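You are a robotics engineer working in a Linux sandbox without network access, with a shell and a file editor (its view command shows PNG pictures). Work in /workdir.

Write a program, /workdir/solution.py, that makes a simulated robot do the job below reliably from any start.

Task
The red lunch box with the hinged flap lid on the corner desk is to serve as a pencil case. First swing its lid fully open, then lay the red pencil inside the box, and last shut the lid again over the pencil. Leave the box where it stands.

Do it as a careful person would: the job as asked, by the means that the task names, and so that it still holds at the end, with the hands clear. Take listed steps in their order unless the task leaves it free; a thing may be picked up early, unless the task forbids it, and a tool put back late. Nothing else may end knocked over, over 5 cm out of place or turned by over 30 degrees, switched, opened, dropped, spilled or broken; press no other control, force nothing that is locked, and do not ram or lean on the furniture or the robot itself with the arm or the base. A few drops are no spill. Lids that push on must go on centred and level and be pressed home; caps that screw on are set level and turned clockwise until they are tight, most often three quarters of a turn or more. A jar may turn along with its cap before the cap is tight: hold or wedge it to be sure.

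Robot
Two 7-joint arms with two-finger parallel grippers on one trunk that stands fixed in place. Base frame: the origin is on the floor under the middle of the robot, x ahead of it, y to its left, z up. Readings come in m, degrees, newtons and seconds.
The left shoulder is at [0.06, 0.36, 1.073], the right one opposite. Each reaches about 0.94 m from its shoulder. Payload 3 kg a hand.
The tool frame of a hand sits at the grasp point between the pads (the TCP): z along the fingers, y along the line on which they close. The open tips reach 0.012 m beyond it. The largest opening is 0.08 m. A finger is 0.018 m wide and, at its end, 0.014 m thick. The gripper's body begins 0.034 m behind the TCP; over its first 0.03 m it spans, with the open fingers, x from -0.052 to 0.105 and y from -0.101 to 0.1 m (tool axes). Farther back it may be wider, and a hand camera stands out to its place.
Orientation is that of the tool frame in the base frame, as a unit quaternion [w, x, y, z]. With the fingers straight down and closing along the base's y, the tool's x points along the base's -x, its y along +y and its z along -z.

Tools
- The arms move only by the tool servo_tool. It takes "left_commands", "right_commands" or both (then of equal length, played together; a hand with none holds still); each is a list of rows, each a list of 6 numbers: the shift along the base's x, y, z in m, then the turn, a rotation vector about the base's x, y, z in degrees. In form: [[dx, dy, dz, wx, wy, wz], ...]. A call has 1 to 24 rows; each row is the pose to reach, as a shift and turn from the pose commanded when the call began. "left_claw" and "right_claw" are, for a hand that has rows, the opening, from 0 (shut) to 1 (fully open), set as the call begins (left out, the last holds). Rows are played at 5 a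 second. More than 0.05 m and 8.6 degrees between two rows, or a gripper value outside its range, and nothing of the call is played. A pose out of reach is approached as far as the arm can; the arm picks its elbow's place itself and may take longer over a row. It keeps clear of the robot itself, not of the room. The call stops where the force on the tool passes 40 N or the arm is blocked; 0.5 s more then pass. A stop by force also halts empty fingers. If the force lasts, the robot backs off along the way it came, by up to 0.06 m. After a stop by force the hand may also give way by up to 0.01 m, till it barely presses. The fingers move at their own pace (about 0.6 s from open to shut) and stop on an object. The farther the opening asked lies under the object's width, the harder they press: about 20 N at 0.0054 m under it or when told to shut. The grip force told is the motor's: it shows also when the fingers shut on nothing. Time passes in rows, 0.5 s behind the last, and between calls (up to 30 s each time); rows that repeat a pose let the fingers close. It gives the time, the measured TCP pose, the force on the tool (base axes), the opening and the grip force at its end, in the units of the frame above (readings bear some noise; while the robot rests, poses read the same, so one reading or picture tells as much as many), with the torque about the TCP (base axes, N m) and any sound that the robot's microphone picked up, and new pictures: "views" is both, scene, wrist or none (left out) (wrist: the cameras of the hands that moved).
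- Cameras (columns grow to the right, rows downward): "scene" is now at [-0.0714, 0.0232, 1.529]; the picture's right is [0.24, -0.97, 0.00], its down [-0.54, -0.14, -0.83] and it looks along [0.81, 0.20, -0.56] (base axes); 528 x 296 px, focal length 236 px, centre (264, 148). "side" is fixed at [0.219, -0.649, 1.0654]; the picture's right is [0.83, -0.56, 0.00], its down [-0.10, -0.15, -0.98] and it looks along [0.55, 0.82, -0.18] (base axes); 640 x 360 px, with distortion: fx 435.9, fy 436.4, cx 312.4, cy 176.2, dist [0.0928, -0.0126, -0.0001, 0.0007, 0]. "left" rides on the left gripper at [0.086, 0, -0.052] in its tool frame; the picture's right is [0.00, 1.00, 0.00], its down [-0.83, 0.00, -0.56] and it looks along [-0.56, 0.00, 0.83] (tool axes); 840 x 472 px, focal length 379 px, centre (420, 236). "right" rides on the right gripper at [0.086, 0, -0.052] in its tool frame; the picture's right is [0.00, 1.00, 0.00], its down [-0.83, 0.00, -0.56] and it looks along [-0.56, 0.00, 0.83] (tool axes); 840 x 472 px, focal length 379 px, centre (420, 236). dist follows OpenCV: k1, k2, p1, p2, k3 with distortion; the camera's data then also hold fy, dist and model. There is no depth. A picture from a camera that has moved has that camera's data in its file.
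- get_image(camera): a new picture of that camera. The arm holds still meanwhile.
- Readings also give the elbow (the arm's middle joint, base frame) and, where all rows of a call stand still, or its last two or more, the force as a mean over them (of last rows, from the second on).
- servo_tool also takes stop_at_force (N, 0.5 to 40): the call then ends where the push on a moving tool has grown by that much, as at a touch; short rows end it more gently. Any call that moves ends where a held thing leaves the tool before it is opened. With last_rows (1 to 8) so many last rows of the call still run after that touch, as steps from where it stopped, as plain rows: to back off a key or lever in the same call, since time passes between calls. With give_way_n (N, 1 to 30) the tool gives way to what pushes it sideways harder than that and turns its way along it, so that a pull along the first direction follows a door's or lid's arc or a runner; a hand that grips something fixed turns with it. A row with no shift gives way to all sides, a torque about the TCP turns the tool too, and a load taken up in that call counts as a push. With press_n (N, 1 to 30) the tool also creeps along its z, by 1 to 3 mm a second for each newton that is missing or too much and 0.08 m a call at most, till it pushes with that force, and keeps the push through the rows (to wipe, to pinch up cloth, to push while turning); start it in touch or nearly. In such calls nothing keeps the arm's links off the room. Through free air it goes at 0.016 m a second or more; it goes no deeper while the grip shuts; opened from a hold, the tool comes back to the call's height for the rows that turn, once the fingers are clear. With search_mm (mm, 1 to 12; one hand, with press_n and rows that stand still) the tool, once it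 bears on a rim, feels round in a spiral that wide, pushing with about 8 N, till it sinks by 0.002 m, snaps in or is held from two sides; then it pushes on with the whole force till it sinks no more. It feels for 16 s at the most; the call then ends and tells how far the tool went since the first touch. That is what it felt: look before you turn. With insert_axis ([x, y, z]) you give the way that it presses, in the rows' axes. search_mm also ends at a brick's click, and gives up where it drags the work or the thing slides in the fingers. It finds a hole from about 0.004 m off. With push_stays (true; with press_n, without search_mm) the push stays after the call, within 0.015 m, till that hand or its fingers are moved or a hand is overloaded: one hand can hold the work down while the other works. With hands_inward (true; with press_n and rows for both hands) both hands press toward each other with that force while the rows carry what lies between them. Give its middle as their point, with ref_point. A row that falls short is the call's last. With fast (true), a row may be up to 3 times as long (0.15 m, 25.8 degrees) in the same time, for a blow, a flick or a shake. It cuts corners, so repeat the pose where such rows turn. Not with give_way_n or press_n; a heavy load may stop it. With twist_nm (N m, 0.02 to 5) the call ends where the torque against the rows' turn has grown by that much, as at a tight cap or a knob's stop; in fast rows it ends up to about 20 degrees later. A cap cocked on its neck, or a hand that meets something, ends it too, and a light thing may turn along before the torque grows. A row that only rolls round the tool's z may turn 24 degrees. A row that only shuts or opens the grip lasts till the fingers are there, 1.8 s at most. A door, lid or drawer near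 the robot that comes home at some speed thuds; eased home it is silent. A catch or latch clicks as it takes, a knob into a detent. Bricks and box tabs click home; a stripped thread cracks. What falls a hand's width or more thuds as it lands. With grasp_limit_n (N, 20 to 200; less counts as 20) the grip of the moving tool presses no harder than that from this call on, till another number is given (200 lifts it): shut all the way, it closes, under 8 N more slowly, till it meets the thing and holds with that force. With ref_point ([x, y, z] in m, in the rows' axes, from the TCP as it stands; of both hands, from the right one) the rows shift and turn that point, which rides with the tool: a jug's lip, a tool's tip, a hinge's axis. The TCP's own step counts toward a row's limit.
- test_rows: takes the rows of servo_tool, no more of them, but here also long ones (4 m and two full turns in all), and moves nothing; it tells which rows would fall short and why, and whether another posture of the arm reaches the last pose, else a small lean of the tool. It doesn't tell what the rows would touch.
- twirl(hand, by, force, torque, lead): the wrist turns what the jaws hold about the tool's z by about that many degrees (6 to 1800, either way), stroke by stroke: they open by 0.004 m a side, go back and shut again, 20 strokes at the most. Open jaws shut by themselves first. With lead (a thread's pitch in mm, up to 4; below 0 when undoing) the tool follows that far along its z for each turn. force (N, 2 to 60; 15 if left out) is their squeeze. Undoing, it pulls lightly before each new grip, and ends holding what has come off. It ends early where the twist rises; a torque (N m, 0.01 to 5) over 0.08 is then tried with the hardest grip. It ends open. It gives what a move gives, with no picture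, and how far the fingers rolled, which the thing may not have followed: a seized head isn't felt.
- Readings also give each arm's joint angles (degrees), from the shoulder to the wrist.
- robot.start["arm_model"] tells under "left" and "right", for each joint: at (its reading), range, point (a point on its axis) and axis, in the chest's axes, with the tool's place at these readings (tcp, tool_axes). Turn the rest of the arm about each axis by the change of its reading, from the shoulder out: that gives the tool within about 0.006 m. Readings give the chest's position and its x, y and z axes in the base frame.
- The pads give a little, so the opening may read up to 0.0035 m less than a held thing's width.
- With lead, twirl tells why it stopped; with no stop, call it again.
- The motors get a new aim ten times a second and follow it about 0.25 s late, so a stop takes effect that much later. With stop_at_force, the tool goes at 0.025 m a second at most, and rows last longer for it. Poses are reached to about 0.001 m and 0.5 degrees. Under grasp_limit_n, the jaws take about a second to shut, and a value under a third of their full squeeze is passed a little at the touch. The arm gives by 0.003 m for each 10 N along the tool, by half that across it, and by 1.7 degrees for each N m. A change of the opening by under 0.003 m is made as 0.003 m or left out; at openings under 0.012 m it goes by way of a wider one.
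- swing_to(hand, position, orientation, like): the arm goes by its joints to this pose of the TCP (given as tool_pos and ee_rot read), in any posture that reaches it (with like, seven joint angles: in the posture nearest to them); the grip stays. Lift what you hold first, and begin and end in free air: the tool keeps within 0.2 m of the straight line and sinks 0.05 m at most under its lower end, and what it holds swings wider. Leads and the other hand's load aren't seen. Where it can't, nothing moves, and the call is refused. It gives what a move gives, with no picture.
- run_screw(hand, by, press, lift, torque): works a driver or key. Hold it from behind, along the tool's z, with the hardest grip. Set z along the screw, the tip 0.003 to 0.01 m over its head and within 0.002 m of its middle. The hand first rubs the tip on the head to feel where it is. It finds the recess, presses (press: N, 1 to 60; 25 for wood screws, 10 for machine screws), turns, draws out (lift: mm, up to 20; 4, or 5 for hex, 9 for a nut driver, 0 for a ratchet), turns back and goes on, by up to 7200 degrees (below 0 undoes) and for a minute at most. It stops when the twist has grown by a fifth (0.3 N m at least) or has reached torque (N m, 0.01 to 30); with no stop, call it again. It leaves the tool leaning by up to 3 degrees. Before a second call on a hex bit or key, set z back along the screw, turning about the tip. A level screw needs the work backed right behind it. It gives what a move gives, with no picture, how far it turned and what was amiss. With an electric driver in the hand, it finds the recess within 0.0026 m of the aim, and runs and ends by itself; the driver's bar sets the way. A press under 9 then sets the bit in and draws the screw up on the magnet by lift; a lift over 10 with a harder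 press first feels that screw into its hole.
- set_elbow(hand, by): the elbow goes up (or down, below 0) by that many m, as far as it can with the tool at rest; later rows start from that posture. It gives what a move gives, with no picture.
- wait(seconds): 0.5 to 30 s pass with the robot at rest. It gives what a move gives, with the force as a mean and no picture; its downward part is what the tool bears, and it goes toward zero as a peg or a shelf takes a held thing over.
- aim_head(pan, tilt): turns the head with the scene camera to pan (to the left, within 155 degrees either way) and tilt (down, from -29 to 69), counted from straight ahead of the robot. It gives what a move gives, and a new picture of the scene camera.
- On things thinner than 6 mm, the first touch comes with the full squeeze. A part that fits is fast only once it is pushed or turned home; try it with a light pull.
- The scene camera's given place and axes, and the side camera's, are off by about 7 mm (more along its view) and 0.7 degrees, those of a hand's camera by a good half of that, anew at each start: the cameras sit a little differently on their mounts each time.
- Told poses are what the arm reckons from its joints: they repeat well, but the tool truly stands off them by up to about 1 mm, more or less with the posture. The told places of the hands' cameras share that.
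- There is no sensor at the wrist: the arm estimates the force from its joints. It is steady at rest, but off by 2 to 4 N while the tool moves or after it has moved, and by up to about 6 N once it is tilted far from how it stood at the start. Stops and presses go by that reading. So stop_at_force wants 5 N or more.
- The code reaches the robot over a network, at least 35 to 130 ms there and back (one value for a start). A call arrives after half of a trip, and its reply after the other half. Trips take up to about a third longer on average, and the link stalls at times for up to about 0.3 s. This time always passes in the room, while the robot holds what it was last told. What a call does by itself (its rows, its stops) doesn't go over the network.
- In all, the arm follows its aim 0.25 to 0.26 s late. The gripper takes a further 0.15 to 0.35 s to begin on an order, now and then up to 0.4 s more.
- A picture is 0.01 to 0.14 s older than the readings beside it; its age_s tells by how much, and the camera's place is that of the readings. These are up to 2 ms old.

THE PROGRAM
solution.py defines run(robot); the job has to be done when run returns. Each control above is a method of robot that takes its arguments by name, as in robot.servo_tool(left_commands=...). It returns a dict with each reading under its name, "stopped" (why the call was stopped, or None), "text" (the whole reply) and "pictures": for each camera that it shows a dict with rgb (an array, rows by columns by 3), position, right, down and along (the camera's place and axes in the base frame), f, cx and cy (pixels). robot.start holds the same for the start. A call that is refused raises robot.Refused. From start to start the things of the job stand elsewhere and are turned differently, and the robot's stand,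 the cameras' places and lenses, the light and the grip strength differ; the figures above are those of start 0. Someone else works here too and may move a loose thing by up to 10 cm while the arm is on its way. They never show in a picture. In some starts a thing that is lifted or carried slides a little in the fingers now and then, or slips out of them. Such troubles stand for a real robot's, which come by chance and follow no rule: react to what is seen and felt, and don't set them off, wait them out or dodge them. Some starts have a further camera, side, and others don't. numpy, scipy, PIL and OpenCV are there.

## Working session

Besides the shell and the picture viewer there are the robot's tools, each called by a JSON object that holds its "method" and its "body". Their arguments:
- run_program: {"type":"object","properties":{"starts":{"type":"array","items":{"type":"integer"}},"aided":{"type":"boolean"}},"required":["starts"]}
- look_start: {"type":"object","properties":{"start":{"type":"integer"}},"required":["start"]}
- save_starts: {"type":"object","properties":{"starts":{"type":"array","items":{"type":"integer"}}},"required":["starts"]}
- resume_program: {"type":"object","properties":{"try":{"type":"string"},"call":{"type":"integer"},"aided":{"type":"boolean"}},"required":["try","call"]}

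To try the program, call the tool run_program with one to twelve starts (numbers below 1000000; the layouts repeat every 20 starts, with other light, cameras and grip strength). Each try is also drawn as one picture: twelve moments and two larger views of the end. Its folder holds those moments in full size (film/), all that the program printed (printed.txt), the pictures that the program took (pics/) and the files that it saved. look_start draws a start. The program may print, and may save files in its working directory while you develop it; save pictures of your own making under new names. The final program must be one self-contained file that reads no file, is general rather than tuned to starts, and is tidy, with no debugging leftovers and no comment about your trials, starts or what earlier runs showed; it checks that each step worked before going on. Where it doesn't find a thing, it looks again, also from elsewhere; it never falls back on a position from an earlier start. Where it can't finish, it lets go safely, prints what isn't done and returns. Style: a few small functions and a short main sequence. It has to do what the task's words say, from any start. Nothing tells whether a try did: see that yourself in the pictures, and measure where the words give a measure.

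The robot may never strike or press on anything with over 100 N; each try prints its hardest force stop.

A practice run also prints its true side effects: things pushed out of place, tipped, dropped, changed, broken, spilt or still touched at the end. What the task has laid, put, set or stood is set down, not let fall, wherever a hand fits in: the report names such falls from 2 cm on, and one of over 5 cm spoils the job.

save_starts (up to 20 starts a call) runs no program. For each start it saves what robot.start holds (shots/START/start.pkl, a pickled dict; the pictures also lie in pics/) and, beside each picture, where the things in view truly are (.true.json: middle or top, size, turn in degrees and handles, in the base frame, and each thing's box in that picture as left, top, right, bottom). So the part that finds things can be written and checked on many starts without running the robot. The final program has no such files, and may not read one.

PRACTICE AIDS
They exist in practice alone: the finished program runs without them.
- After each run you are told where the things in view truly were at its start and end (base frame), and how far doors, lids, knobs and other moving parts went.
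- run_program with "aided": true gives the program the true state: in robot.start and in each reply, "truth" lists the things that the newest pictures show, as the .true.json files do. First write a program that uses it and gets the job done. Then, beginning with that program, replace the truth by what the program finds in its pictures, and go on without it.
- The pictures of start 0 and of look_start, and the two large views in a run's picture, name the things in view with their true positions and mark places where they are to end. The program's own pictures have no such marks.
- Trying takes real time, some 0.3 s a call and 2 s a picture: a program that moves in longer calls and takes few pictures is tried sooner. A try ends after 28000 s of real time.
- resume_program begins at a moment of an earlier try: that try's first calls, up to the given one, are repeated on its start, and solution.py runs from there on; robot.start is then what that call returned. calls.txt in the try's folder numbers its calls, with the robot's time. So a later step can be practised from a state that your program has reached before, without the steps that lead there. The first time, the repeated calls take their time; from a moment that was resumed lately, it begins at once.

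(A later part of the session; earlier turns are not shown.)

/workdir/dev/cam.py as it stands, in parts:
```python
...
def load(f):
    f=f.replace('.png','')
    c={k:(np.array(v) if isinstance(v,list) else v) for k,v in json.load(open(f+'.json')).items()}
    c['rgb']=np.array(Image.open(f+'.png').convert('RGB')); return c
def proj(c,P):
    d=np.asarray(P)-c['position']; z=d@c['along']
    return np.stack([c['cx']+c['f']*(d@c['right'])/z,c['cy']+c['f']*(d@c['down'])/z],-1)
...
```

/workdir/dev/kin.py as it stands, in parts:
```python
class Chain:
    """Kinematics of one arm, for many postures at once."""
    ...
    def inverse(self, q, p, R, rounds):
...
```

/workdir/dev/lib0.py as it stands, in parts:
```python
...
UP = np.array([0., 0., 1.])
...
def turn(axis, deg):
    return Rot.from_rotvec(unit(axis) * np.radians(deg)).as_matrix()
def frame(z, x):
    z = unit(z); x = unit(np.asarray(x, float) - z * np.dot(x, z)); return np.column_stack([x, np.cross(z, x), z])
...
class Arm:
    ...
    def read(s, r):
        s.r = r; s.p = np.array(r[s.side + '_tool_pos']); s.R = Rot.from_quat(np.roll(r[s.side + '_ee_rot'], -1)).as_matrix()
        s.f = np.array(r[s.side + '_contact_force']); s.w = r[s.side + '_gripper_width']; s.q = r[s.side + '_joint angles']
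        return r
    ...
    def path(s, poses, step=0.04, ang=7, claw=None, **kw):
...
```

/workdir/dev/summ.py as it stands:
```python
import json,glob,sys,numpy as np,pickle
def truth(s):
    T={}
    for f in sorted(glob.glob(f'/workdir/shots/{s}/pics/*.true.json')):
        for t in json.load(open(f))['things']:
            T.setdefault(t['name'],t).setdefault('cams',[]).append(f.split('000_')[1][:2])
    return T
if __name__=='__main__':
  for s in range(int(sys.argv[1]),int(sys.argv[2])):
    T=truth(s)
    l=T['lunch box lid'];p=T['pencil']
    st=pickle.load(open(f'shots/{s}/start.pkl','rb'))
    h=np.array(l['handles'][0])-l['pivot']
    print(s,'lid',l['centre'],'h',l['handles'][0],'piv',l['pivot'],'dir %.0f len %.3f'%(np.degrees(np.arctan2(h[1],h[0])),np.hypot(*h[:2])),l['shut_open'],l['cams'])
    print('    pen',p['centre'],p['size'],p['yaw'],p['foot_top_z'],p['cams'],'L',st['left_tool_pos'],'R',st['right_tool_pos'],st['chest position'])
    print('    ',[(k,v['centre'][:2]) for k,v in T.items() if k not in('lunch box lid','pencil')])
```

View /workdir/dev/m.jpg

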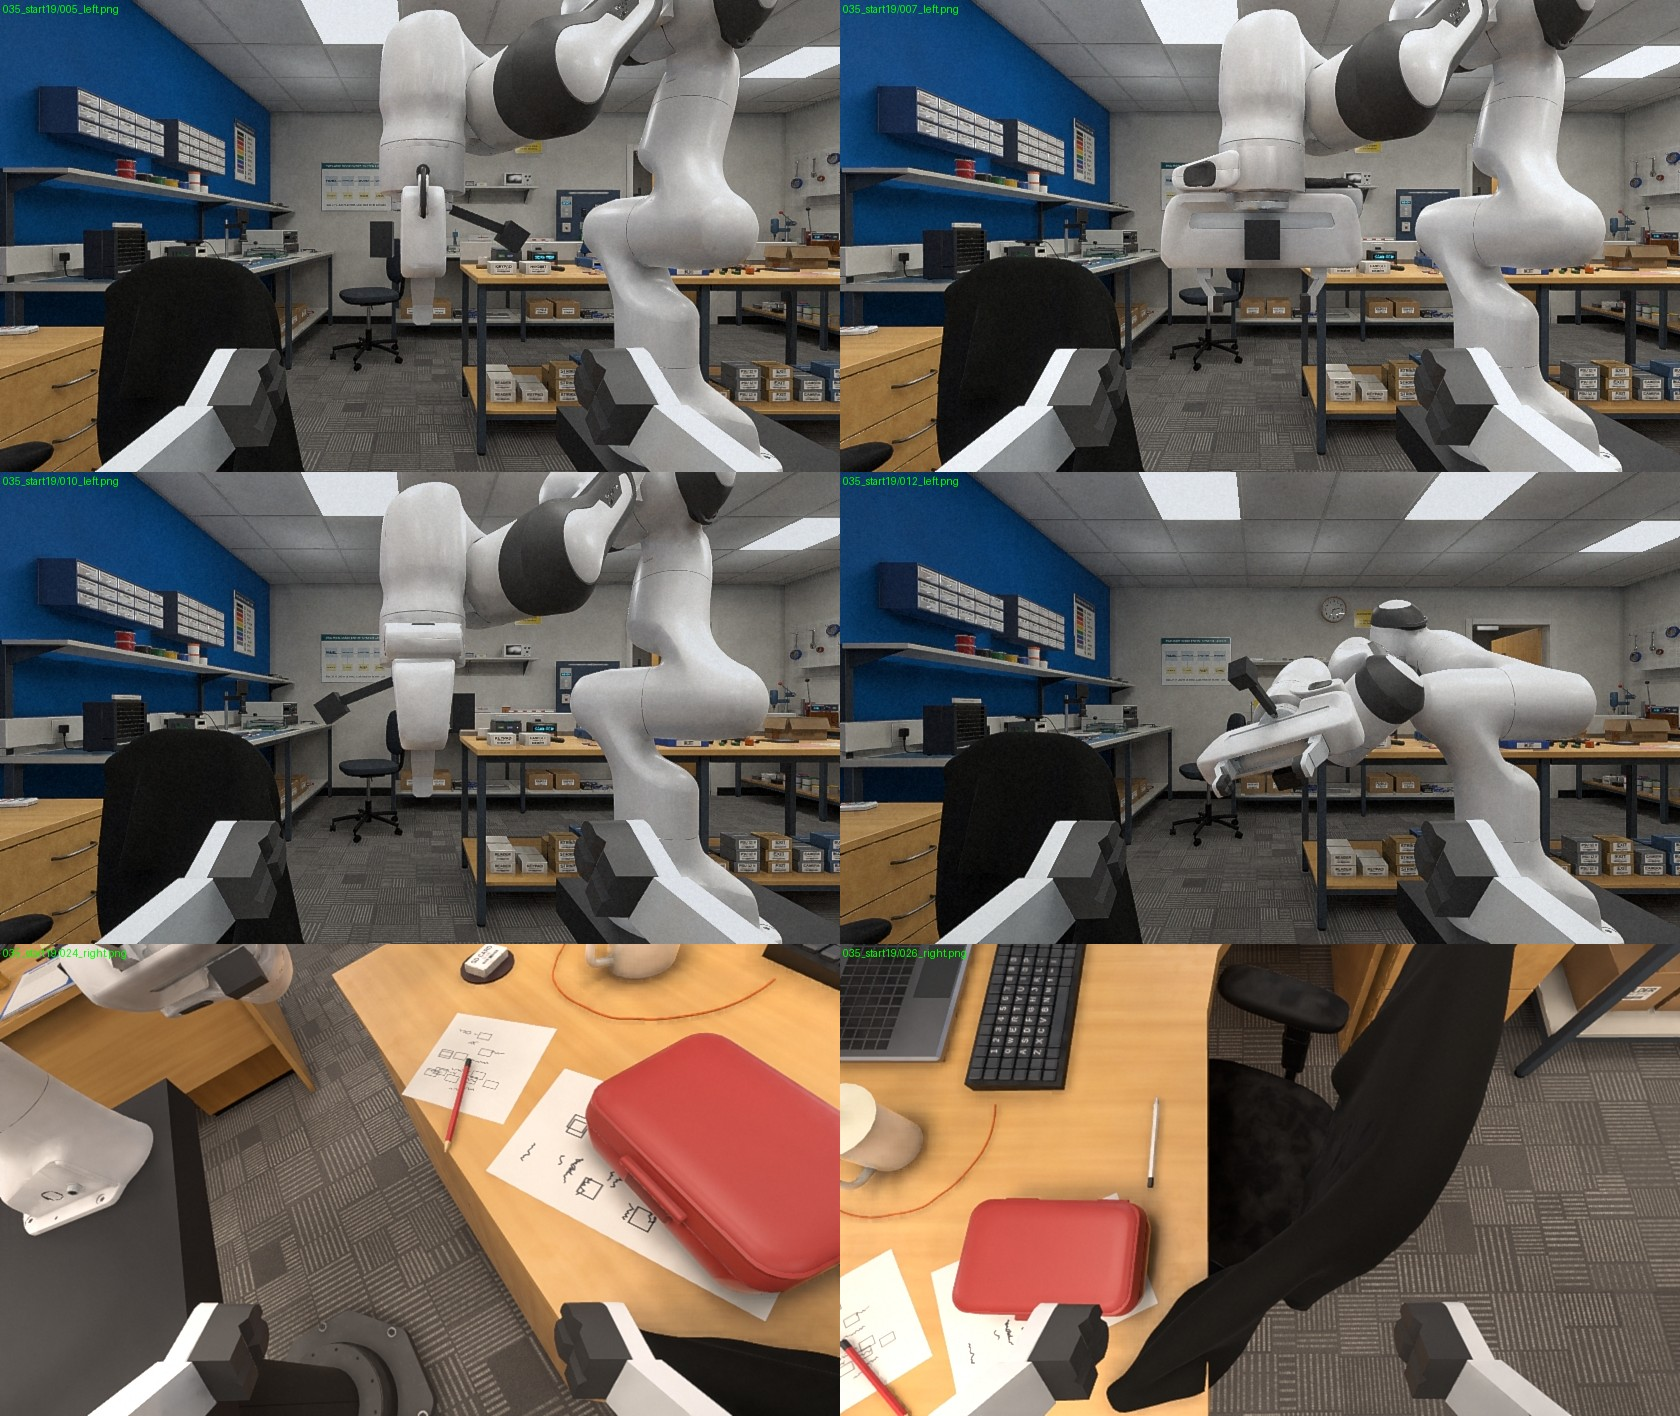

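```bash
cd /workdir; cut -c1-260 runs/035_start19/printed.txt | head -16; cat > dev/t.py <<'E'
exec(open('dev/lib0.py').read()); exec(open('dev/kin.py').read())
np.set_printoptions(suppress=True,precision=1,linewidth=200)
st=pickle.load(open('shots/19/start.pkl','rb'))
C=Chain(st,'right'); q=C.at[None]; c = np.array([.42, -.17, 1.0]); R0=frame(-UP,[-1,0,0])
for k in range(1,11): q,e=C.inverse(q,C.tcp+(c-C.tcp)*k/10,R0,4)
print(q)
for d in range(10,181,10):
    q,e=C.inverse(q,c,turn(UP,d)@R0,4)
    if d%90==0: print(q)
E
python3 dev/t.py
```

```text
a t 4.0 p [ 0.42 -0.17  1.  ] err [-0.2  0.  -0.3] f [ 0.3  0.6 -0.8] w 0.0801 stop None [] ((-0.0, [0.769, -0.107, 0.775]), ([0.698, -0.105, 0.752], -91.0, 0))
[15.2, -19.3, 12.9, 150.3, 5.4, 48.6, 23.9]
l t 8.9 p [0.42  0.129 1.028] err [ 0.   0.7 -0.3] f [ 0.7 -1.5  0.6] w 0.0801 stop None [] ((-0.0, [0.769, -0.107, 0.775]), ([0.698, -0.105, 0.752], -91.0, 0))
[12.7, 19.8, -10.4, 149.4, 101.4, 126.1, 14.2]
[28.0, -18.8, -0.2, 150.1, -0.2, 48.7, -62.2] [ 0.42 -0.17  1.  ] [[ 0.001 -1.     0.   ]
 [-1.    -0.001 -0.003]
 [ 0.003  0.    -1.   ]]
[40.7, -19.3, -12.9, 150.2, -5.9, 48.7, -147.8] [ 0.42  -0.169  1.   ] [[ 1.     0.004  0.004]
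 [ 0.004 -1.    -0.002]
 [ 0.004  0.002 -1.   ]]
   !! None ["right hand out of reach, approached as far as the arm can: row 13 (row 13: the arm would meet the robot's body; short by 0.0 m and 5.0 degrees)"]
[83.6, -64.4, -94.9, 170.1, -41.7, -1.1, -209.9] [ 0.42  -0.17   0.999] [[ 0.423  0.861  0.283]
 [ 0.288 -0.424  0.859]
 [ 0.859 -0.281 -0.427]]
   !! None ["right hand out of reach, approached as far as the arm can: row 1 (row 1: the arm would meet the robot's body; short by 0.0 m and 5.0 degrees)"]
[83.4, -65.4, -95.1, 169.6, -43.2, 0.5, -209.8]
[[ 15.3 -19.2  12.6 150.1   5.5  48.8  23.6]]
[[ 28.3 -18.8  -0.5 150.2  -0.2  48.6 -62. ]]
[[  41.3  -19.3  -13.6  150.1   -5.9   48.9 -147.7]]
```

```bash
mkdir -p /workdir/src; cd /workdir; cat > src/a_geo.py <<'E'
"""Open the red lunch box, lay the red pencil in it and shut it again."""
from collections import namedtuple
from itertools import product

import cv2
import numpy as np
from scipy.optimize import least_squares
from scipy.spatial.transform import Rotation

UP = np.array([0., 0., 1.])
DESK = .73
HINGE_Z, HINGE_BACK = .775, .071      # height of the hinge; how far it lies behind the box's middle
HALF_LONG, HALF_WIDE, CORNER = .105, .069, .03
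LID_THICK, LID_OPEN = .03, 105
PENCIL_LONG = .142


class Failed(Exception):
    """A step that could not be done."""


# ---------------------------------------------------------------- geometry

def unit(v):
    return np.asarray(v, float) / np.linalg.norm(v)


def turn(axis, degrees):
    return Rotation.from_rotvec(unit(axis) * degrees, degrees=True).as_matrix()


def frame(z, x):
    """Tool axes with the fingers along z and the camera on the side of x."""
    z = unit(z)
    x = unit(x - z * np.dot(x, z))
    return np.column_stack([x, np.cross(z, x), z])


def lean(toward, degrees):
    """Turn that tips the top of an upright thing toward a level direction."""
    return turn(np.cross(UP, toward), degrees)


def block_distance(points, half, corner=0.):
    """Distance of points from a block about the origin whose upright edges are rounded."""
    d = abs(points) - half + [corner, corner, 0]
    side = np.linalg.norm(np.maximum(d[..., :2], 0), axis=-1) + np.minimum(d[..., :2].max(-1), 0) - corner
    return np.hypot(np.maximum(side, 0), np.maximum(d[..., 2], 0)) + np.minimum(np.maximum(side, d[..., 2]), 0)


def rod_distance(points, a, b):
    along = np.clip((points - a) @ (b - a) / np.dot(b - a, b - a), 0, 1)
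    return np.linalg.norm(points - a - along[..., None] * (b - a), axis=-1)


class Box:
    """Where the box stands: front points from the hinge to the lip, side along the hinge."""

    def __init__(self, x, y, heading):
        self.pose = np.array([x, y, heading])
        self.front = np.array([np.cos(heading), np.sin(heading), 0])
        self.side = np.cross(UP, self.front)
        self.middle = np.array([x, y, DESK])
        self.hinge = np.array([x, y, HINGE_Z]) - HINGE_BACK * self.front

    def lid_axes(self, angle):
        """Columns: from the hinge to the lip, along the hinge, out of the lid's top."""
        return lean(-self.front, angle) @ np.column_stack([self.front, self.side, UP])

    def distance(self, points, angle):
        base = (points - self.middle - .022 * UP) @ self.lid_axes(0)
        lid = (points - self.hinge) @ self.lid_axes(angle) - [HINGE_BACK, 0, LID_THICK / 2]
        return np.minimum(block_distance(base, np.array([HALF_WIDE, HALF_LONG, .022]), CORNER),
                          block_distance(lid, np.array([HALF_WIDE, HALF_LONG, LID_THICK / 2]), CORNER))


def room_distance(points, place):
    """Distance from the desk top and from what surrounds the working place on it."""
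    p = points - place
    monitor = block_distance(p - [.25, .60, .55], np.array([.32, .21, .23]))
    mug = block_distance(p - [.25, .30, 0], np.array([.14, .08, .125]), .06)
    chair = rod_distance(p, np.array([-.10, -.13, -.04]), np.array([.33, -.52, .20])) - .06
    return np.minimum.reduce([p[..., 2], monitor, mug, chair])
E
cat > src/b_arm.py <<'E'


# ---------------------------------------------------------------- arms

# Balls (x, y, z, radius in the tool frame) that fill the palm, the camera and the wrist.
HAND = np.array([[0, y, z, r] for y in (-.08, -.04, 0, .04, .08) for z, r in ((-.056, .02), (-.08, .025))]
                + [[-.036, 0, -.064, .02], [.096, 0, -.066, .02], [.055, 0, -.085, .012],
                   [0, -.065, -.125, .028], [0, .065, -.125, .028]]
                + [[0, 0, z, .048] for z in (-.14, -.19, -.245)])
FINGERS = np.array([[0, y, -.006, .02] for y in (-.045, 0, .045)])
RADII = np.r_[[.085] * 4, [.07] * 4, [.06] * 2, HAND[:, 3], FINGERS[:, 3]]
WRIST_REACH = .719

Pose = namedtuple('Pose', 'p R')
Route = namedtuple('Route', 'poses angles cost note')    # angles: of the lid, pose by pose
Plan = namedtuple('Plan', 'score arm way route postures')    # way: through free air to the route


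class Arm:
    """One arm: its kinematics for many postures at once, its readings and its commanded pose."""

    def __init__(self, start, side):
        model, chest = start['arm_model'][side], np.array(start['chest position'])
        self.side = side
        self.zero, self.axes = np.array(model['at']), np.array(model['axis'])
        self.low, self.high = np.array(model['range']).T
        self.points = chest + model['point']
        self.tool = Pose(chest + model['tcp'], np.array(model['tool_axes']).T)
        self.read(start)
        self.aim = self.pose

    def read(self, reply):
        rotation = Rotation.from_quat(np.roll(reply[self.side + '_ee_rot'], -1))
        self.pose = Pose(np.array(reply[self.side + '_tool_pos']), rotation.as_matrix())
        self.force = np.array(reply[self.side + '_contact_force'])
        self.width = reply[self.side + '_gripper_width']
        self.joints = np.array(reply[self.side + '_joint angles'])

    def forward(self, q):
        R, shift = np.tile(np.eye(3), (len(q), 1, 1)), np.zeros((len(q), 3))
        points, axes = [], []
        for point, axis, angles in zip(self.points, self.axes, (q - self.zero).T):
            points.append(R @ point + shift)
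            axes.append(R @ axis)
            R = R @ Rotation.from_rotvec(np.outer(angles, axis), degrees=True).as_matrix()
            shift = points[-1] - R @ point
        return np.stack(points, 1), np.stack(axes, 1), Pose(R @ self.tool.p + shift, R @ self.tool.R)

    def inverse(self, q, goal, rounds):
        """Postures that reach the goals with the least motion from q, and how far they miss."""
        for _ in range(rounds):
            points, axes, tool = self.forward(q)
            twist = Rotation.from_matrix(goal.R @ tool.R.transpose(0, 2, 1)).as_rotvec()
            miss = np.hstack([goal.p - tool.p, .2 * twist])
            J = np.concatenate([np.cross(axes, tool.p[:, None] - points), .2 * axes], 2)
            step = np.degrees(J @ np.linalg.solve(J.transpose(0, 2, 1) @ J + 1e-4 * np.eye(6), miss[..., None]))
            q = np.clip(q + step[..., 0] / np.maximum(1, abs(step).max(1) / 25), self.low, self.high)
        return q, np.linalg.norm(miss, axis=1)

    def balls(self, q):
        """Middles of the balls that fill the arm; their sizes are RADII."""
        points, axes, tool = self.forward(q)
        shoulder, elbow, wrist = points[:, 1], points[:, 3], points[:, 5]
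        links = [shoulder + (elbow - shoulder) * s for s in (0, .33, .67, 1)]
        links += [elbow + (wrist - elbow) * s for s in (.25, .5, .75, 1)]
        links += [wrist + axes[:, 5] * s for s in (-.055, .055)]
        hand = tool.p[:, None] + np.vstack([HAND, FINGERS])[:, :3] @ tool.R.transpose(0, 2, 1)
        return np.concatenate([np.stack(links, 1), hand], 1)

    def leeway(self, q, box, angle, place, other, free):
        """Room left in each posture, in m; the hand may come close only where it is not to stay free."""
        balls = self.balls(q)
        body = slice(None if free else -len(FINGERS))
        reach = WRIST_REACH - np.linalg.norm(balls[:, 7] - balls[:, 0], axis=1)
        joint = np.minimum(q - self.low, self.high - q).min(1)
        pillar = rod_distance(balls[:, 6:], self.points[0] - .4 * UP, self.points[0]) - RADII[6:] - .12
        folded = np.linalg.norm(balls[:, 10:, None] - balls[:, None, 2:6], axis=3) - RADII[10:, None] - RADII[2:6]
        apart = np.linalg.norm(balls[:, body, None] - other, axis=3) - RADII[body, None] - RADII
        room = (room_distance(balls, place) - RADII)[:, body]
        near = (box.distance(balls, angle) - RADII)[:, body]
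        return np.minimum.reduce([2 * reach, joint / 500, pillar.min(1), folded.min((1, 2)) + .02, apart.min((1, 2)),
                                  room.min(1), near.min(1) + (-.005 if free else .015)])

    def plan(self, routes, box, place, other, start=None):
        """The route, and the way to it, that leaves the most room; other: the other arm's balls."""
        start = self.joints if start is None else start
        seeds = [self.zero + [swivel, 0, -swivel, 0, 0, 0, roll] for swivel in (-60, 0, 60) for roll in (-170, -60, 50)]
        seeds = np.array([start] + seeds)
        chosen = np.repeat(np.arange(len(routes)), len(seeds))
        goals = [Pose(*(np.array(part)[chosen] for part in zip(*poses))) for poses in zip(*(r.poses for r in routes))]
        end, miss = self.inverse(np.tile(seeds, (len(routes), 1)), goals[0], 20)
        cost = np.array([r.cost for r in routes])[chosen] + abs(end - start).sum(1) * 1e-5
        way = [self.forward(start + (end - start) * s)[2] for s in np.linspace(0, 1, 13)[1:-1]]
        angles = [routes[0].angles[0]] * len(way) + list(routes[0].angles)
        q, postures, score = np.tile(start, (len(end), 1)), [], np.where(miss < .001, .03, -1.)
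        for i, (goal, angle) in enumerate(zip(way + goals, angles)):
            q, miss = self.inverse(q, goal, 4)
            postures.append(q)
            leeway = self.leeway(q, box, angle, place, other, free=i <= len(way))
            score = np.minimum(score, leeway - 5 * miss)
        best = np.argmax(score - cost)
        return Plan((score - cost)[best], self, [Pose(g.p[best], g.R[best]) for g in way], routes[chosen[best]],
                    [q[best] for q in postures[len(way):]])
E
cat > src/c_routes.py <<'E'


# ---------------------------------------------------------------- routes of the hands

HANDOVER = 28    # lid angle at which the second hand takes the lid over


def hook_pose(box, end, pitch, angle=0, follow=1):
    """Jaws round the lip, the pad nearer to the given end just under it; pitch leans the hand outward."""
    R = lean(box.front, pitch) @ lean(end, 8) @ frame(-UP, box.front)
    ledge = box.hinge + box.lid_axes(angle) @ [.1415 + max(0, pitch - 12) * 3e-4, 0, .0038] - .0033 * end
    R = lean(-box.front, min(angle, 6) + follow * max(angle - 6, 0)) @ R
    return Pose(ledge - R @ [-.009, 0, -.005], R)


def hook_route(box, end, pitch, follow):
    p, R = hook_pose(box, end, pitch)
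    angles = (6, 14, 22, HANDOVER)
    poses = [Pose(p + .02 * box.front + .08 * UP, R), Pose(p + .015 * box.front, R), Pose(p, R)]
    poses += [hook_pose(box, end, pitch, angle, follow) for angle in angles]
    return Route(poses, (0, 0, 0) + angles, abs(pitch) * 3e-4 + (1 - follow) * .004, (pitch, follow))


def brace_route(box, end, outward, backward):
    """One corner of the shut fingers comes against the end wall of the box, under the rim."""
    R = lean(-box.front, backward) @ lean(end, outward) @ frame(-UP, -box.front)
    corner = min((R @ [x, y, .012] for x in (-.009, .009) for y in (-.014, .014)), key=end.dot)
    p = box.hinge + .1 * box.front + .107 * end - .008 * UP - corner
    poses = [Pose(p + .07 * end + .06 * UP, R), Pose(p + .02 * end, R), Pose(p, R)]
    return Route(poses, (0, 0, 0), (abs(outward - 32) + abs(backward - 18)) * 3e-4, (outward, backward))


def fork_pose(box, end, angle, radius, bearing, dip, out=0.):
    """Open jaws astride the end of the lid; bearing turns them toward the lip, dip out of the lid's plane."""
    radial, _, normal = box.lid_axes(angle).T
    away = end * np.cos(np.radians(bearing)) + radial * np.sin(np.radians(bearing))
    z = -away * np.cos(np.radians(dip)) - normal * np.sin(np.radians(dip))
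    skew = np.radians(max(0, 55 - angle))
    R = frame(z, (radial - away * np.dot(radial, away)) * np.cos(skew) + normal * np.sin(skew))
    p = box.hinge + radius * radial + (HALF_LONG - CORNER) * end + .012 * away + LID_THICK / 2 * normal
    return Pose(p - out * z, R)


def fork_route(box, end, first, last, low, high):
    """Carries the lid from one angle to the other; low and high: fork_pose's shape at the two extremes."""
    def pose(angle, out=0.):
        share = max(0, (angle - HANDOVER) / (LID_OPEN - HANDOVER))
        return fork_pose(box, end, angle, *(np.array(low) * (1 - share) + np.array(high) * share), out)
    angles = np.linspace(first, last, 10)
    poses = [pose(first, .07), pose(first, .04)] + [pose(angle) for angle in angles] + [pose(last, .05)]
    cost = (abs(low[2]) + abs(high[2])) * 2e-4 + (.11 - low[0]) * .05
    return Route(poses, np.r_[first, first, angles, last], cost, (low, high))


def fork_routes(box, end, first, last):
    lows = [(.11, bearing, dip) for bearing in (0, 20, 40) for dip in (0, 15)]
    lows += [(.08, 0, dip) for dip in (0, 15) if first < last]
    highs = [(.11, bearing, dip) for bearing in (15, 40, 65) for dip in (-18, 0, 18)]
    return [fork_route(box, end, first, last, low, high) for low, high in product(lows, highs)]
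E
cat > dev/t.py <<'E'
import sys,pickle,time; sys.path.insert(0,'dev')
from summ import truth
for f in ('a_geo','b_arm','c_routes'): exec(open(f'src/{f}.py').read())
np.set_printoptions(suppress=True,precision=0,linewidth=200)
for s in map(int,sys.argv[1:]):
    st=pickle.load(open(f'shots/{s}/start.pkl','rb')); l=truth(s)['lunch box lid']
    h=np.array(l['handles'][0])-l['pivot']; hd=np.arctan2(h[1],h[0]); c=np.array(l['pivot'][:2])+.071*unit(h[:2])
    box=Box(*c,hd); place=box.middle
    arms=[Arm(st,'left'),Arm(st,'right')]
    for a,y in zip(arms,(.33,-.33)):
        a.joints=a.inverse(a.zero[None],Pose(np.array([.38,y,1.05]),frame(-UP,np.array([-1.,0,0]))),30)[0][0]
    print('start',s,'dir',round(np.degrees(hd))); t0=time.time()
    for (A,B),sg in product((arms,arms[::-1]),(1,-1)):
        end=box.side*sg
        hk=A.plan([hook_route(box,end,p,f) for p in (-8,0,8,15,22) for f in (1,.5,0)],box,place,B.balls(B.joints[None])[0])
        msg=f'  hook {A.side:5s} end {np.degrees(np.arctan2(end[1],end[0])):5.0f} {hk.score*1000:5.0f} {hk.route.note}'
        if hk.score>-.03:
            br=B.plan([brace_route(box,end,o,b) for o in (26,32,36) for b in (10,18,26)],box,place,A.balls(hk.postures[2][None])[0])
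            msg+=f' brace {br.score*1000:5.0f} {br.route.note}'
            if br.score>-.03:
                fk=B.plan(fork_routes(box,end,HANDOVER,105),box,place,A.balls(A.joints[None])[0])
                msg+=f' fork {fk.score*1000:5.0f} {fk.route.note}'
        print(msg)
    print('  t',time.time()-t0)
E
(python3 dev/t.py 0 1 2 3 4 5 6 7 8 9 > /tmp/a.txt &  python3 dev/t.py 10 11 12 13 14 15 16 17 18 19 > /tmp/b.txt; wait); cat /tmp/a.txt /tmp/b.txt | grep -v -E -- '-[0-9]{3,4} \([-0-9., ]*\)$' 
```

```text
start 0 dir -87
  hook right end  -177    10 (0, 1) brace     4 (32, 26) fork    13 ((0.11, 0, 15), (0.11, 15, 0))
  t 2.615104913711548
start 1 dir -96
  hook right end   174    -4 (8, 0) brace    15 (32, 26) fork    23 ((0.11, 20, 15), (0.11, 40, 0))
  t 2.294165849685669
start 2 dir -106
  hook right end   164    10 (8, 1) brace    20 (26, 18) fork    23 ((0.11, 20, 15), (0.11, 40, 0))
  t 2.373225212097168
start 3 dir 31
  t 0.8939251899719238
start 4 dir -167
  hook right end   103    15 (22, 1) brace    19 (26, 10) fork   -74 ((0.11, 40, 15), (0.11, 15, -18))
  t 2.4124536514282227
start 5 dir 90
  hook left  end   180    14 (22, 1) brace    21 (26, 10) fork    23 ((0.11, 20, 15), (0.11, 15, 0))
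  hook right end    -0   -63 (-8, 1)
  t 2.4329957962036133
start 6 dir 165
  hook left  end  -105    15 (22, 1) brace   -16 (26, 10) fork    27 ((0.11, 40, 0), (0.11, 40, 0))
  hook right end    75    14 (22, 1) brace   -31 (32, 10)
  t 2.6478543281555176
start 7 dir 84
  hook left  end   174    14 (22, 1) brace    21 (26, 10) fork    26 ((0.11, 40, 0), (0.11, 40, 0))
  hook right end   174   -25 (-8, 1) brace   -56 (32, 18)
  t 2.7628962993621826
start 8 dir 147
  hook left  end  -123    11 (22, 0) brace   -13 (26, 10) fork    27 ((0.11, 20, 0), (0.11, 40, 0))
  t 2.8617262840270996
start 9 dir 136
  hook left  end  -134    15 (22, 1) brace    -1 (26, 10) fork    24 ((0.11, 0, 15), (0.11, 40, 0))
  hook right end  -134    12 (22, 1) brace   -94 (36, 18)
  t 2.9100682735443115
start 10 dir 45
  hook right end   135     8 (0, 1) brace    -1 (36, 26) fork    23 ((0.11, 20, 0), (0.11, 40, -18))
  t 2.634544849395752
start 11 dir -84
  hook right end  -174    10 (0, 1) brace     8 (32, 26) fork    25 ((0.11, 0, 0), (0.11, 15, 0))
  t 2.422422170639038
start 12 dir -115
  hook left  end   155   -79 (-8, 1)
  hook right end   155    11 (15, 1) brace   -43 (32, 10)
  t 1.0832765102386475
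start 13 dir -100
  hook right end   170    10 (0, 1) brace    15 (32, 26) fork    23 ((0.11, 0, 15), (0.11, 40, 0))
  t 2.402466297149658
start 14 dir 60
  hook left  end   150    14 (22, 1) brace    20 (26, 26) fork    25 ((0.11, 0, 0), (0.11, 15, 0))
  hook right end   150     7 (0, 1) brace   -20 (26, 18) fork    18 ((0.11, 40, 0), (0.11, 40, -18))
  hook right end   -30   -55 (-8, 0)
  t 3.8989412784576416
start 15 dir 19
  hook right end   109     8 (0, 1) brace    14 (32, 18) fork    22 ((0.08, 0, 15), (0.11, 15, 0))
  t 2.684410572052002
start 16 dir 115
  hook left  end  -155    15 (22, 1) brace    21 (26, 10) fork    23 ((0.11, 20, 15), (0.11, 65, 0))
  t 2.8204140663146973
start 17 dir 91
  hook left  end  -179     1 (22, 0) brace    21 (26, 10) fork    25 ((0.11, 20, 0), (0.11, 40, 0))
  t 2.4654123783111572
start 18 dir 63
  hook right end   153   -51 (0, 0.5)
  hook right end   -27   -82 (-8, 1)
  t 0.9430668354034424
start 19 dir 178
  hook left  end   -92    14 (22, 1) brace   -43 (26, 10)
  hook right end    88    15 (22, 1) brace     2 (32, 10) fork    23 ((0.11, 40, 0), (0.11, 40, -18))
  t 2.9126064777374268
```

```bash
cd /workdir; cat > dev/diag.py <<'E'
def diag(pl, box, place, other, start=None):
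    A=pl.arm; q=(A.joints if start is None else start)[None]; worst=[]
    ang=[pl.route.angles[0]]*len(pl.way)+list(pl.route.angles)
    for i,(g,a) in enumerate(zip(pl.way+list(pl.route.poses),ang)):
        q,miss=A.inverse(q,g,4); free=i<=len(pl.way)
        balls=A.balls(q); body=slice(None if free else -3); p=(balls-place)[0]
        T=dict(miss=-5*miss+(miss<1e-3),reach=2*(WRIST_REACH-np.linalg.norm(balls[:,7]-balls[:,0],axis=1)),joint=np.minimum(q-A.low,A.high-q)[0]/500,
          pillar=(rod_distance(balls[:,6:],A.points[0]-.4*UP,A.points[0])-RADII[6:]-.12)[0],
          fold=(np.linalg.norm(balls[:,10:,None]-balls[:,None,2:6],axis=3)-RADII[10:,None]-RADII[2:6])[0]+.02,
          apart=(np.linalg.norm(balls[:,body,None]-other,axis=3)-RADII[body,None]-RADII)[0],
          desk=(p[:,2]-RADII)[body], room=(room_distance(balls,place)-RADII)[0,body]+1e-6, near=(box.distance(balls,a)-RADII)[0,body]+(-.005 if free else .015))
        for k,v in T.items():
            j=np.unravel_index(np.argmin(v),v.shape); worst.append((round(float(v.min())*1000),k,i-len(pl.way),tuple(map(int,j)),balls[0,j[0]]-place if k=='room' else None))
    out={}
    for w in sorted(worst,key=lambda w:w[0]): out.setdefault(w[1],w)
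    return ' '.join(f'{w[1]}{w[0]}@{w[2]}{w[3]}'+('' if w[4] is None else str(np.round(w[4]*100))) for w in list(out.values())[:2])
E
python3 - <<'E'
s=open('/workdir/dev/t.py').read()
s=s.replace("np.set_printoptions","exec(open('dev/diag.py').read())\nnp.set_printoptions")
s=s.replace("{hk.route.note}'","{hk.route.note} '+diag(hk,box,place,B.balls(B.joints[None])[0])")
s=s.replace("{br.route.note}'","{br.route.note} '+diag(br,box,place,A.balls(hk.postures[2][None])[0])")
s=s.replace("{fk.route.note}'","{fk.route.note} '+diag(fk,box,place,A.balls(A.joints[None])[0])")
s=s.replace("        print(msg)","        if hk.score>-.25: print(msg)").replace("    print('  t',time.time()-t0)\n","")
open('/workdir/dev/t.py','w').write(s)
E
(python3 dev/t.py 0 1 3 4 6 8 > /tmp/a.txt &  python3 dev/t.py 10 12 17 18 19 > /tmp/b.txt; wait); cat /tmp/a.txt /tmp/b.txt
```

```text
start 0 dir -87
  hook right end     3    10 (0, 1) near12@2(10,) room16@1(21,)[  2. -19.  11.] brace -1110 (32, 26) miss-1108@0(0,) reach4@0(0,)
  hook right end  -177    10 (0, 1) near12@2(18,) room16@1(21,)[  1. -19.  11.] brace     4 (32, 26) apart9@0(19, 9) desk20@1(10,) fork    13 ((0.11, 0, 15), (0.11, 15, 0)) near20@-1(30,) joint40@-11(3,)
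start 1 dir -96
  hook right end   174    -4 (8, 0) room5@1(21,)[ -2. -20.   9.] near15@2(18,) brace    15 (32, 26) desk20@1(10,) room20@1(10,)[-24.   1.   4.] fork    23 ((0.11, 20, 15), (0.11, 40, 0)) near31@0(29,) joint43@-11(3,)
start 3 dir 31
start 4 dir -167
  hook left  end   103  -120 (22, 0) miss-111@6(0,) room-26@-6(20,)[-6. 40. 38.]
  hook right end   -77    15 (22, 1) near24@2(10,) joint36@-11(3,) brace -1584 (36, 10) miss-1541@0(0,) apart-62@2(24, 26)
  hook right end   103    15 (22, 1) near24@2(18,) joint36@-11(3,) brace    19 (26, 10) near28@2(16,) room34@-6(19,)[-11.  35.  32.] fork   -74 ((0.11, 40, 15), (0.11, 15, -18)) miss-77@11(0,) reach0@10(0,)
start 6 dir 165
  hook left  end  -105    15 (22, 1) near24@2(10,) room34@-6(18,)[-11.  36.  35.] brace   -16 (26, 10) room-8@2(18,)[ -7. -21.   6.] joint2@1(6,) fork    27 ((0.11, 40, 0), (0.11, 40, 0)) joint29@2(4,) near33@0(29,)
  hook left  end    75    15 (22, 1) near24@2(18,) room34@-6(19,)[-11.  35.  35.] brace -1004 (32, 18) miss-349@0(0,) apart-100@1(5, 27)
  hook right end  -105    14 (22, 1) near24@2(10,) joint34@-11(3,) brace -1005 (32, 18) miss-688@0(0,) apart-102@1(6, 6)
  hook right end    75    14 (22, 1) joint24@1(6,) near24@2(18,) brace   -31 (32, 10) room-24@-8(24,)[-6. 39. 36.] desk23@1(10,)
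start 8 dir 147
  hook left  end  -123    11 (22, 0) near24@2(10,) reach42@6(0,) brace   -13 (26, 10) room-5@1(21,)[ -2. -19.   8.] near28@2(12,) fork    27 ((0.11, 20, 0), (0.11, 40, 0)) near33@0(29,) joint36@-11(3,)
  hook left  end    57    11 (22, 0) near24@2(18,) joint43@-11(3,) brace -1047 (26, 10) miss-1000@0(0,) apart-80@2(9, 27)
  hook right end  -123    14 (22, 1) near24@2(10,) joint40@-11(3,) brace -1005 (32, 18) miss-869@0(0,) apart-110@0(7, 5)
  hook right end    57    14 (22, 1) near24@2(18,) joint42@-11(3,) brace -1005 (32, 18) miss-747@1(0,) room-32@0(9,)[-4. 36. 31.]
start 10 dir 45
  hook right end   135     8 (0, 1) near12@2(10,) reach16@1(0,) brace    -1 (36, 26) apart8@-1(10, 9) joint8@2(6,) fork    23 ((0.11, 20, 0), (0.11, 40, -18)) near30@11(14,) room34@-4(23,)[-10.  33.  33.]
  hook right end   -45   -29 (-8, 0) miss-17@3(0,) joint0@1(6,) brace -1603 (26, 10) miss-1534@0(0,) apart-70@1(23, 7)
start 12 dir -115
  hook left  end   155   -79 (-8, 1) room-73@-7(9,)[-6. 43. 54.] miss-54@0(0,)
  hook right end   -25    11 (8, 1) near15@2(10,) room27@1(21,)[ -8. -18.   9.] brace -1004 (32, 18) miss-992@0(0,) room-88@-8(19,)[ 4. 45. 43.]
  hook right end   155    11 (15, 1) room18@2(21,)[ -8. -17.   8.] near19@2(18,) brace   -43 (32, 10) room-37@-8(19,)[-6. 46. 34.] apart16@2(24, 7)
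start 17 dir 91
  hook left  end  -179     1 (22, 0) reach15@3(0,) near24@2(10,) brace    21 (26, 10) near28@2(12,) desk35@1(18,) fork    25 ((0.11, 20, 0), (0.11, 40, 0)) near33@0(29,) joint41@-11(3,)
start 18 dir 63
  hook right end   153   -51 (0, 0.5) miss-44@0(0,) joint0@0(6,)
  hook right end   -27   -82 (-8, 1) miss-75@0(0,) joint0@0(6,)
start 19 dir 178
  hook left  end   -92    14 (22, 1) near24@2(10,) joint40@-11(3,) brace   -43 (26, 10) room-35@2(18,)[ -2. -22.   6.] joint11@0(6,)
  hook left  end    88    15 (22, 1) near24@2(18,) joint39@-11(3,) brace -1005 (32, 18) miss-420@0(0,) apart-63@2(6, 9)
  hook right end   -92    15 (22, 1) near24@2(10,) joint34@-11(3,) brace -1007 (26, 18) miss-942@0(0,) apart-68@2(7, 27)
  hook right end    88    15 (22, 1) near24@2(18,) joint36@-11(3,) brace     2 (32, 10) room9@-2(9,)[-11.  34.  29.] desk23@1(10,) fork    23 ((0.11, 40, 0), (0.11, 40, -18)) near30@11(14,) joint36@-11(3,)
```

```bash
cd /workdir; cat > dev/t2.py <<'E'
import sys,pickle,cv2; sys.path.insert(0,'dev')
from summ import *; from cam import *
np.set_printoptions(suppress=True,precision=0,linewidth=200)
ims=[]
for s in range(20):
    T=truth(s); st=pickle.load(open(f'shots/{s}/start.pkl','rb'))
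    S=np.array(T['mug']['centre'])-[.24,.018,0]; S[2]=.73
    line=f'{s:2d} '
    for cam in ('scene','left','right'):
        c=st['pictures'][cam]; c={k:np.array(v) for k,v in c.items()}
        hsv=cv2.cvtColor(cv2.blur(c['rgb'],(3,3)),cv2.COLOR_RGB2HSV_FULL).astype(float); hsv[...,0]=(hsv[...,0]*360/256+180)%360-180
        for P in (np.array(T['lunch box lid']['centre'])+[0,0,.008],S+[.13,-.0,0]):
            u,v=proj(c,P).astype(int)
            line+=str(hsv[v,u]).ljust(17) if 0<=v<hsv.shape[0] and 0<=u<hsv.shape[1] else ' '*17
        if cam=='scene' and s<8:
            g=np.mgrid[-.35:.75:.003,-.8:.7:.003]; P=S+np.stack([g[0],g[1],0*g[0]],-1)[::-1,::-1]
            uv=proj(c,P).astype(np.float32); im=cv2.remap(c['rgb'],uv[...,0],uv[...,1],cv2.INTER_LINEAR)
            for x in (0,-.1): cv2.line(im,(0,int((.75-x)/.003)),(499,int((.75-x)/.003)),(0,255,0))
            for y in (0,.4,-.4): cv2.line(im,(int((.7-y)/.003),0),(int((.7-y)/.003),400),(0,255,0))
            ims.append(im)
    print(line, np.round(S[:2]*1000), T['pen']['yaw'] if 'pen' in T else '', sorted(c.keys()) if s==0 else '')
Image.fromarray(np.vstack([np.hstack(ims[:4]),np.hstack(ims[4:])])).save('dev/m.jpg',quality=90)
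E
python3 dev/t2.py
```

```text
Traceback (most recent call last):
  File "/workdir/dev/t2.py", line 7, in <module>
    S=np.array(T['mug']['centre'])-[.24,.018,0]; S[2]=.73
               ~^^^^^^^
KeyError: 'mug'
```

View /workdir/dev/m.jpg

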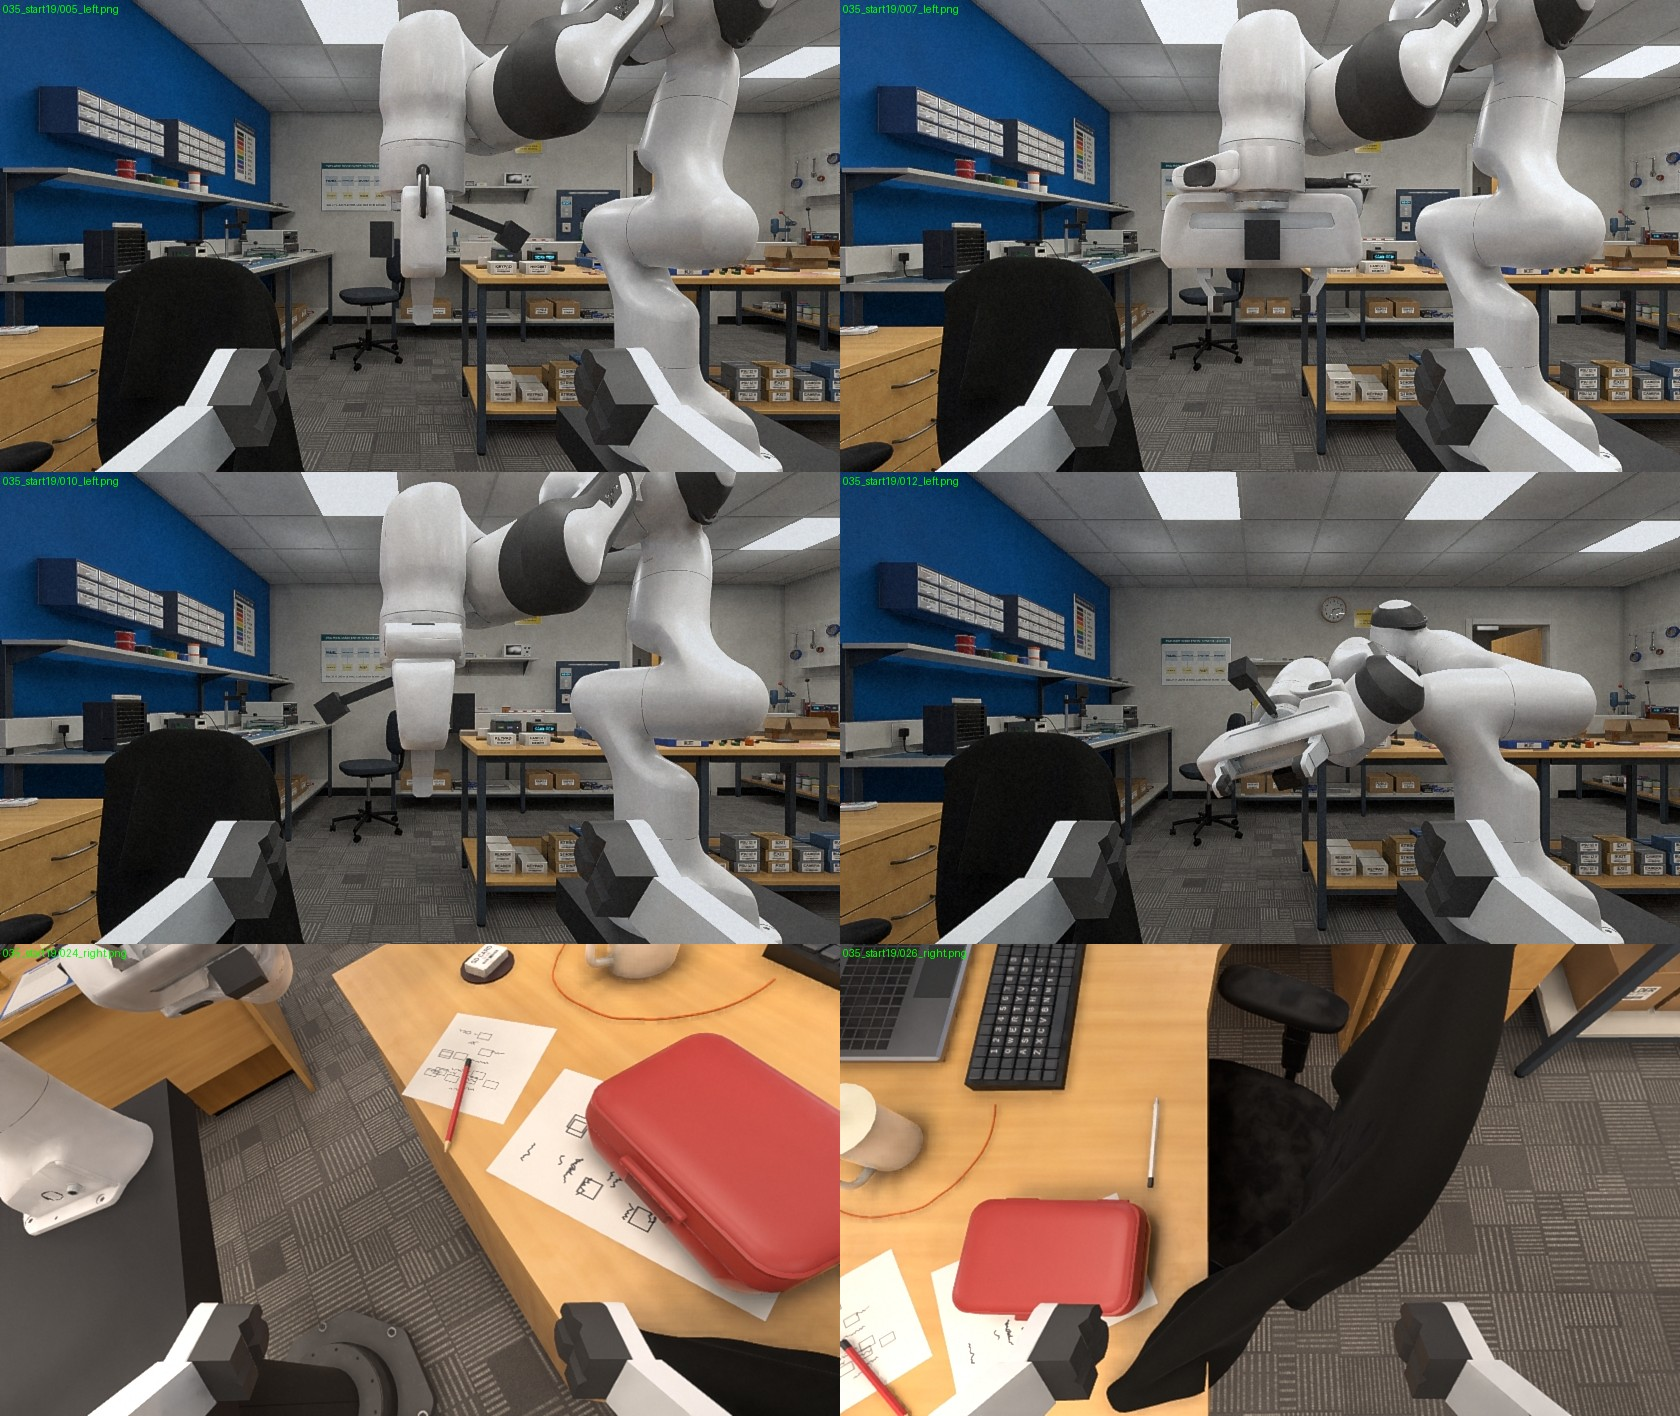

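```bash
cd /workdir; cat >> dev/summ.py <<'E'
def anchor(T):
    for k,o in (('circuit sketch',(0,0)),('mug',(.24,.018)),('coaster',(.112,.167)),('pen',(.264,-.364))):
        if k in T: return np.r_[np.array(T[k]['centre'][:2])-o,.73]
E
sed -i "s/S=np.array(T\['mug'\].*/S=anchor(T)/" dev/t2.py; rm dev/m.jpg; python3 dev/t2.py
```

```text
 0 [ -7. 102. 165.] [ 32. 125. 153.] [  1. 162. 129.] [ 34. 120. 153.] [ -3. 130. 169.] [ 34. 130. 167.]  [657. 114.]  ['age_s', 'along', 'cx', 'cy', 'down', 'f', 'position', 'rgb', 'right']
 1 [  8. 112. 217.] [ 32. 131. 227.] [  6. 184. 213.] [ 30. 156. 245.] [ 11. 112. 242.] [ 34. 125. 225.]  [757. 114.]  
 2 [  6. 143. 223.] [ 32. 145. 247.] [  4. 174. 158.] [ 34. 147. 193.] [  4. 164. 199.] [ 35. 146. 230.]  [707. 114.]  Traceback (most recent call last):
  File "/workdir/dev/t2.py", line 12, in <module>
    for P in (np.array(T['lunch box lid']['centre'])+[0,0,.008],S+[.13,-.0,0]):
                                                                ~^~~~~~~~~~~~
TypeError: unsupported operand type(s) for +: 'NoneType' and 'list'
```

View /workdir/dev/m.jpg

```text
The path /workdir/dev/m.jpg does not exist. Please provide a valid path.
```

```bash
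cd /workdir; python3 -c "
import sys; sys.path.insert(0,'dev')
from summ import *
for s in range(20): print(s, [k for k in truth(s)] if anchor(truth(s)) is None or s==0 else '')
print(json.load(open('shots/3/pics/000_scene.true.json')).keys())"; cat >> dev/summ.py <<'E'
    return np.array([.757,.214,.73])
E
python3 dev/t2.py
```

```text
0 ['lunch box lid', 'pencil', 'circuit sketch', 'memory card box', 'coaster']
1 
2 
3 ['lunch box lid', 'pencil']
4 
5 
6 
7 
8 
9 
10 
11 
12 
13 
14 
15 
16 
17 
18 
19 
dict_keys(['time_s', 'things'])
 0 [ -7. 102. 165.] [ 32. 125. 153.] [  1. 162. 129.] [ 34. 120. 153.] [ -3. 130. 169.] [ 34. 130. 167.]  [657. 114.]  ['age_s', 'along', 'cx', 'cy', 'down', 'f', 'position', 'rgb', 'right']
 1 [  8. 112. 217.] [ 32. 131. 227.] [  6. 184. 213.] [ 30. 156. 245.] [ 11. 112. 242.] [ 34. 125. 225.]  [757. 114.]  
 2 [  6. 143. 223.] [ 32. 145. 247.] [  4. 174. 158.] [ 34. 147. 193.] [  4. 164. 199.] [ 35. 146. 230.]  [707. 114.]  
 3 [  0. 111. 213.] [ 32. 134. 211.] [  1. 161. 181.] [ 34. 129. 195.] [  1. 150. 180.] [ 34. 136. 189.]  [757. 214.]  
 4 [  6. 138. 186.] [ 34. 146. 199.] [  4. 172. 184.] [ 35. 145. 218.] [  4. 163. 196.] [ 38. 138. 224.]  [707.  64.]  
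 5 [  1. 124. 187.] [ 34. 133. 184.] [  4. 159. 165.] [ 38. 123. 187.] [  4. 168. 200.] [ 32. 153. 203.]  [657. 264.]  
 6 [  1. 145. 164.] [ 32. 135. 183.] [  4. 166. 161.] [ 34. 140. 191.] [  3. 153. 178.] [ 35. 139. 204.]  [607. 114.]  
 7 [  3. 107. 184.] [ 35. 123. 184.] [  4. 163. 189.] [ 35. 132. 213.] [  3. 151. 187.] [ 35. 134. 208.]  [707. 164.]  
 8 [  4. 151. 172.] [ 34. 145. 200.] [  3. 161. 176.] [ 37. 124. 220.] [  3. 161. 182.] [ 35. 126. 230.]  [757. 114.]  
 9 [  6. 133. 184.] [ 32. 139. 181.] [  4. 178. 142.] [ 34. 130. 163.] [  4. 171. 170.] [ 34. 153. 193.]  [657. 214.]  
10 [  4. 129. 180.] [ 35. 128. 195.] [  3. 168. 158.] [ 34. 142. 174.] [  3. 156. 168.] [ 34. 145. 195.]  [707. 114.]  
11 [  1. 123. 186.] [ 30. 130. 185.] [  3. 170. 188.] [ 34. 128. 219.] [  4. 166. 191.] [  4. 194. 160.]  [657. 114.]  
12 [  7. 156. 213.] [ 35. 133. 243.] [  6. 173. 159.] [ 37. 145. 190.] [  7. 158. 181.] [ 35. 144. 214.]  [557.  64.]  
13 [  6. 128. 193.] [ 31. 148. 197.] [  3. 173. 180.] [ 31. 139. 216.] [  4. 144. 186.] [ 32. 149. 205.]  [707.  64.]  
14 [  6. 113. 227.] [ 31. 138. 209.] [  6. 171. 161.] [ 37. 135. 189.] [  6. 159. 194.] [ 37. 147. 203.]  [707. 214.]  
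15 [  6. 160. 169.] [ 34. 128. 191.] [  4. 172. 176.] [ 35. 136. 212.] [  4. 160. 180.] [ 35. 145. 204.]  [657. 114.]  
16 [  1. 128. 170.] [ 32. 121. 177.] [  3. 161. 165.] [ 32. 135. 185.] [  1. 146. 148.] [ 38. 134. 164.]  [707. 264.]  
17 [  6. 131. 205.] [ 34. 143. 218.] [  4. 170. 195.] [ 37. 139. 220.] [  4. 172. 193.] [ 35. 148. 215.]  [707. 214.]  
18 [  4. 141. 190.] [ 35. 133. 216.] [  4. 172. 187.] [ 35. 135. 219.] [  4. 158. 194.] [ 34. 149. 221.]  [707.  64.]  
19 [  3. 156. 172.] [ 32. 143. 194.] [  0. 156. 162.] [ 34. 126. 190.] [  3. 169. 186.] [ 32. 143. 219.]  [607. 164.] 0.0 
```

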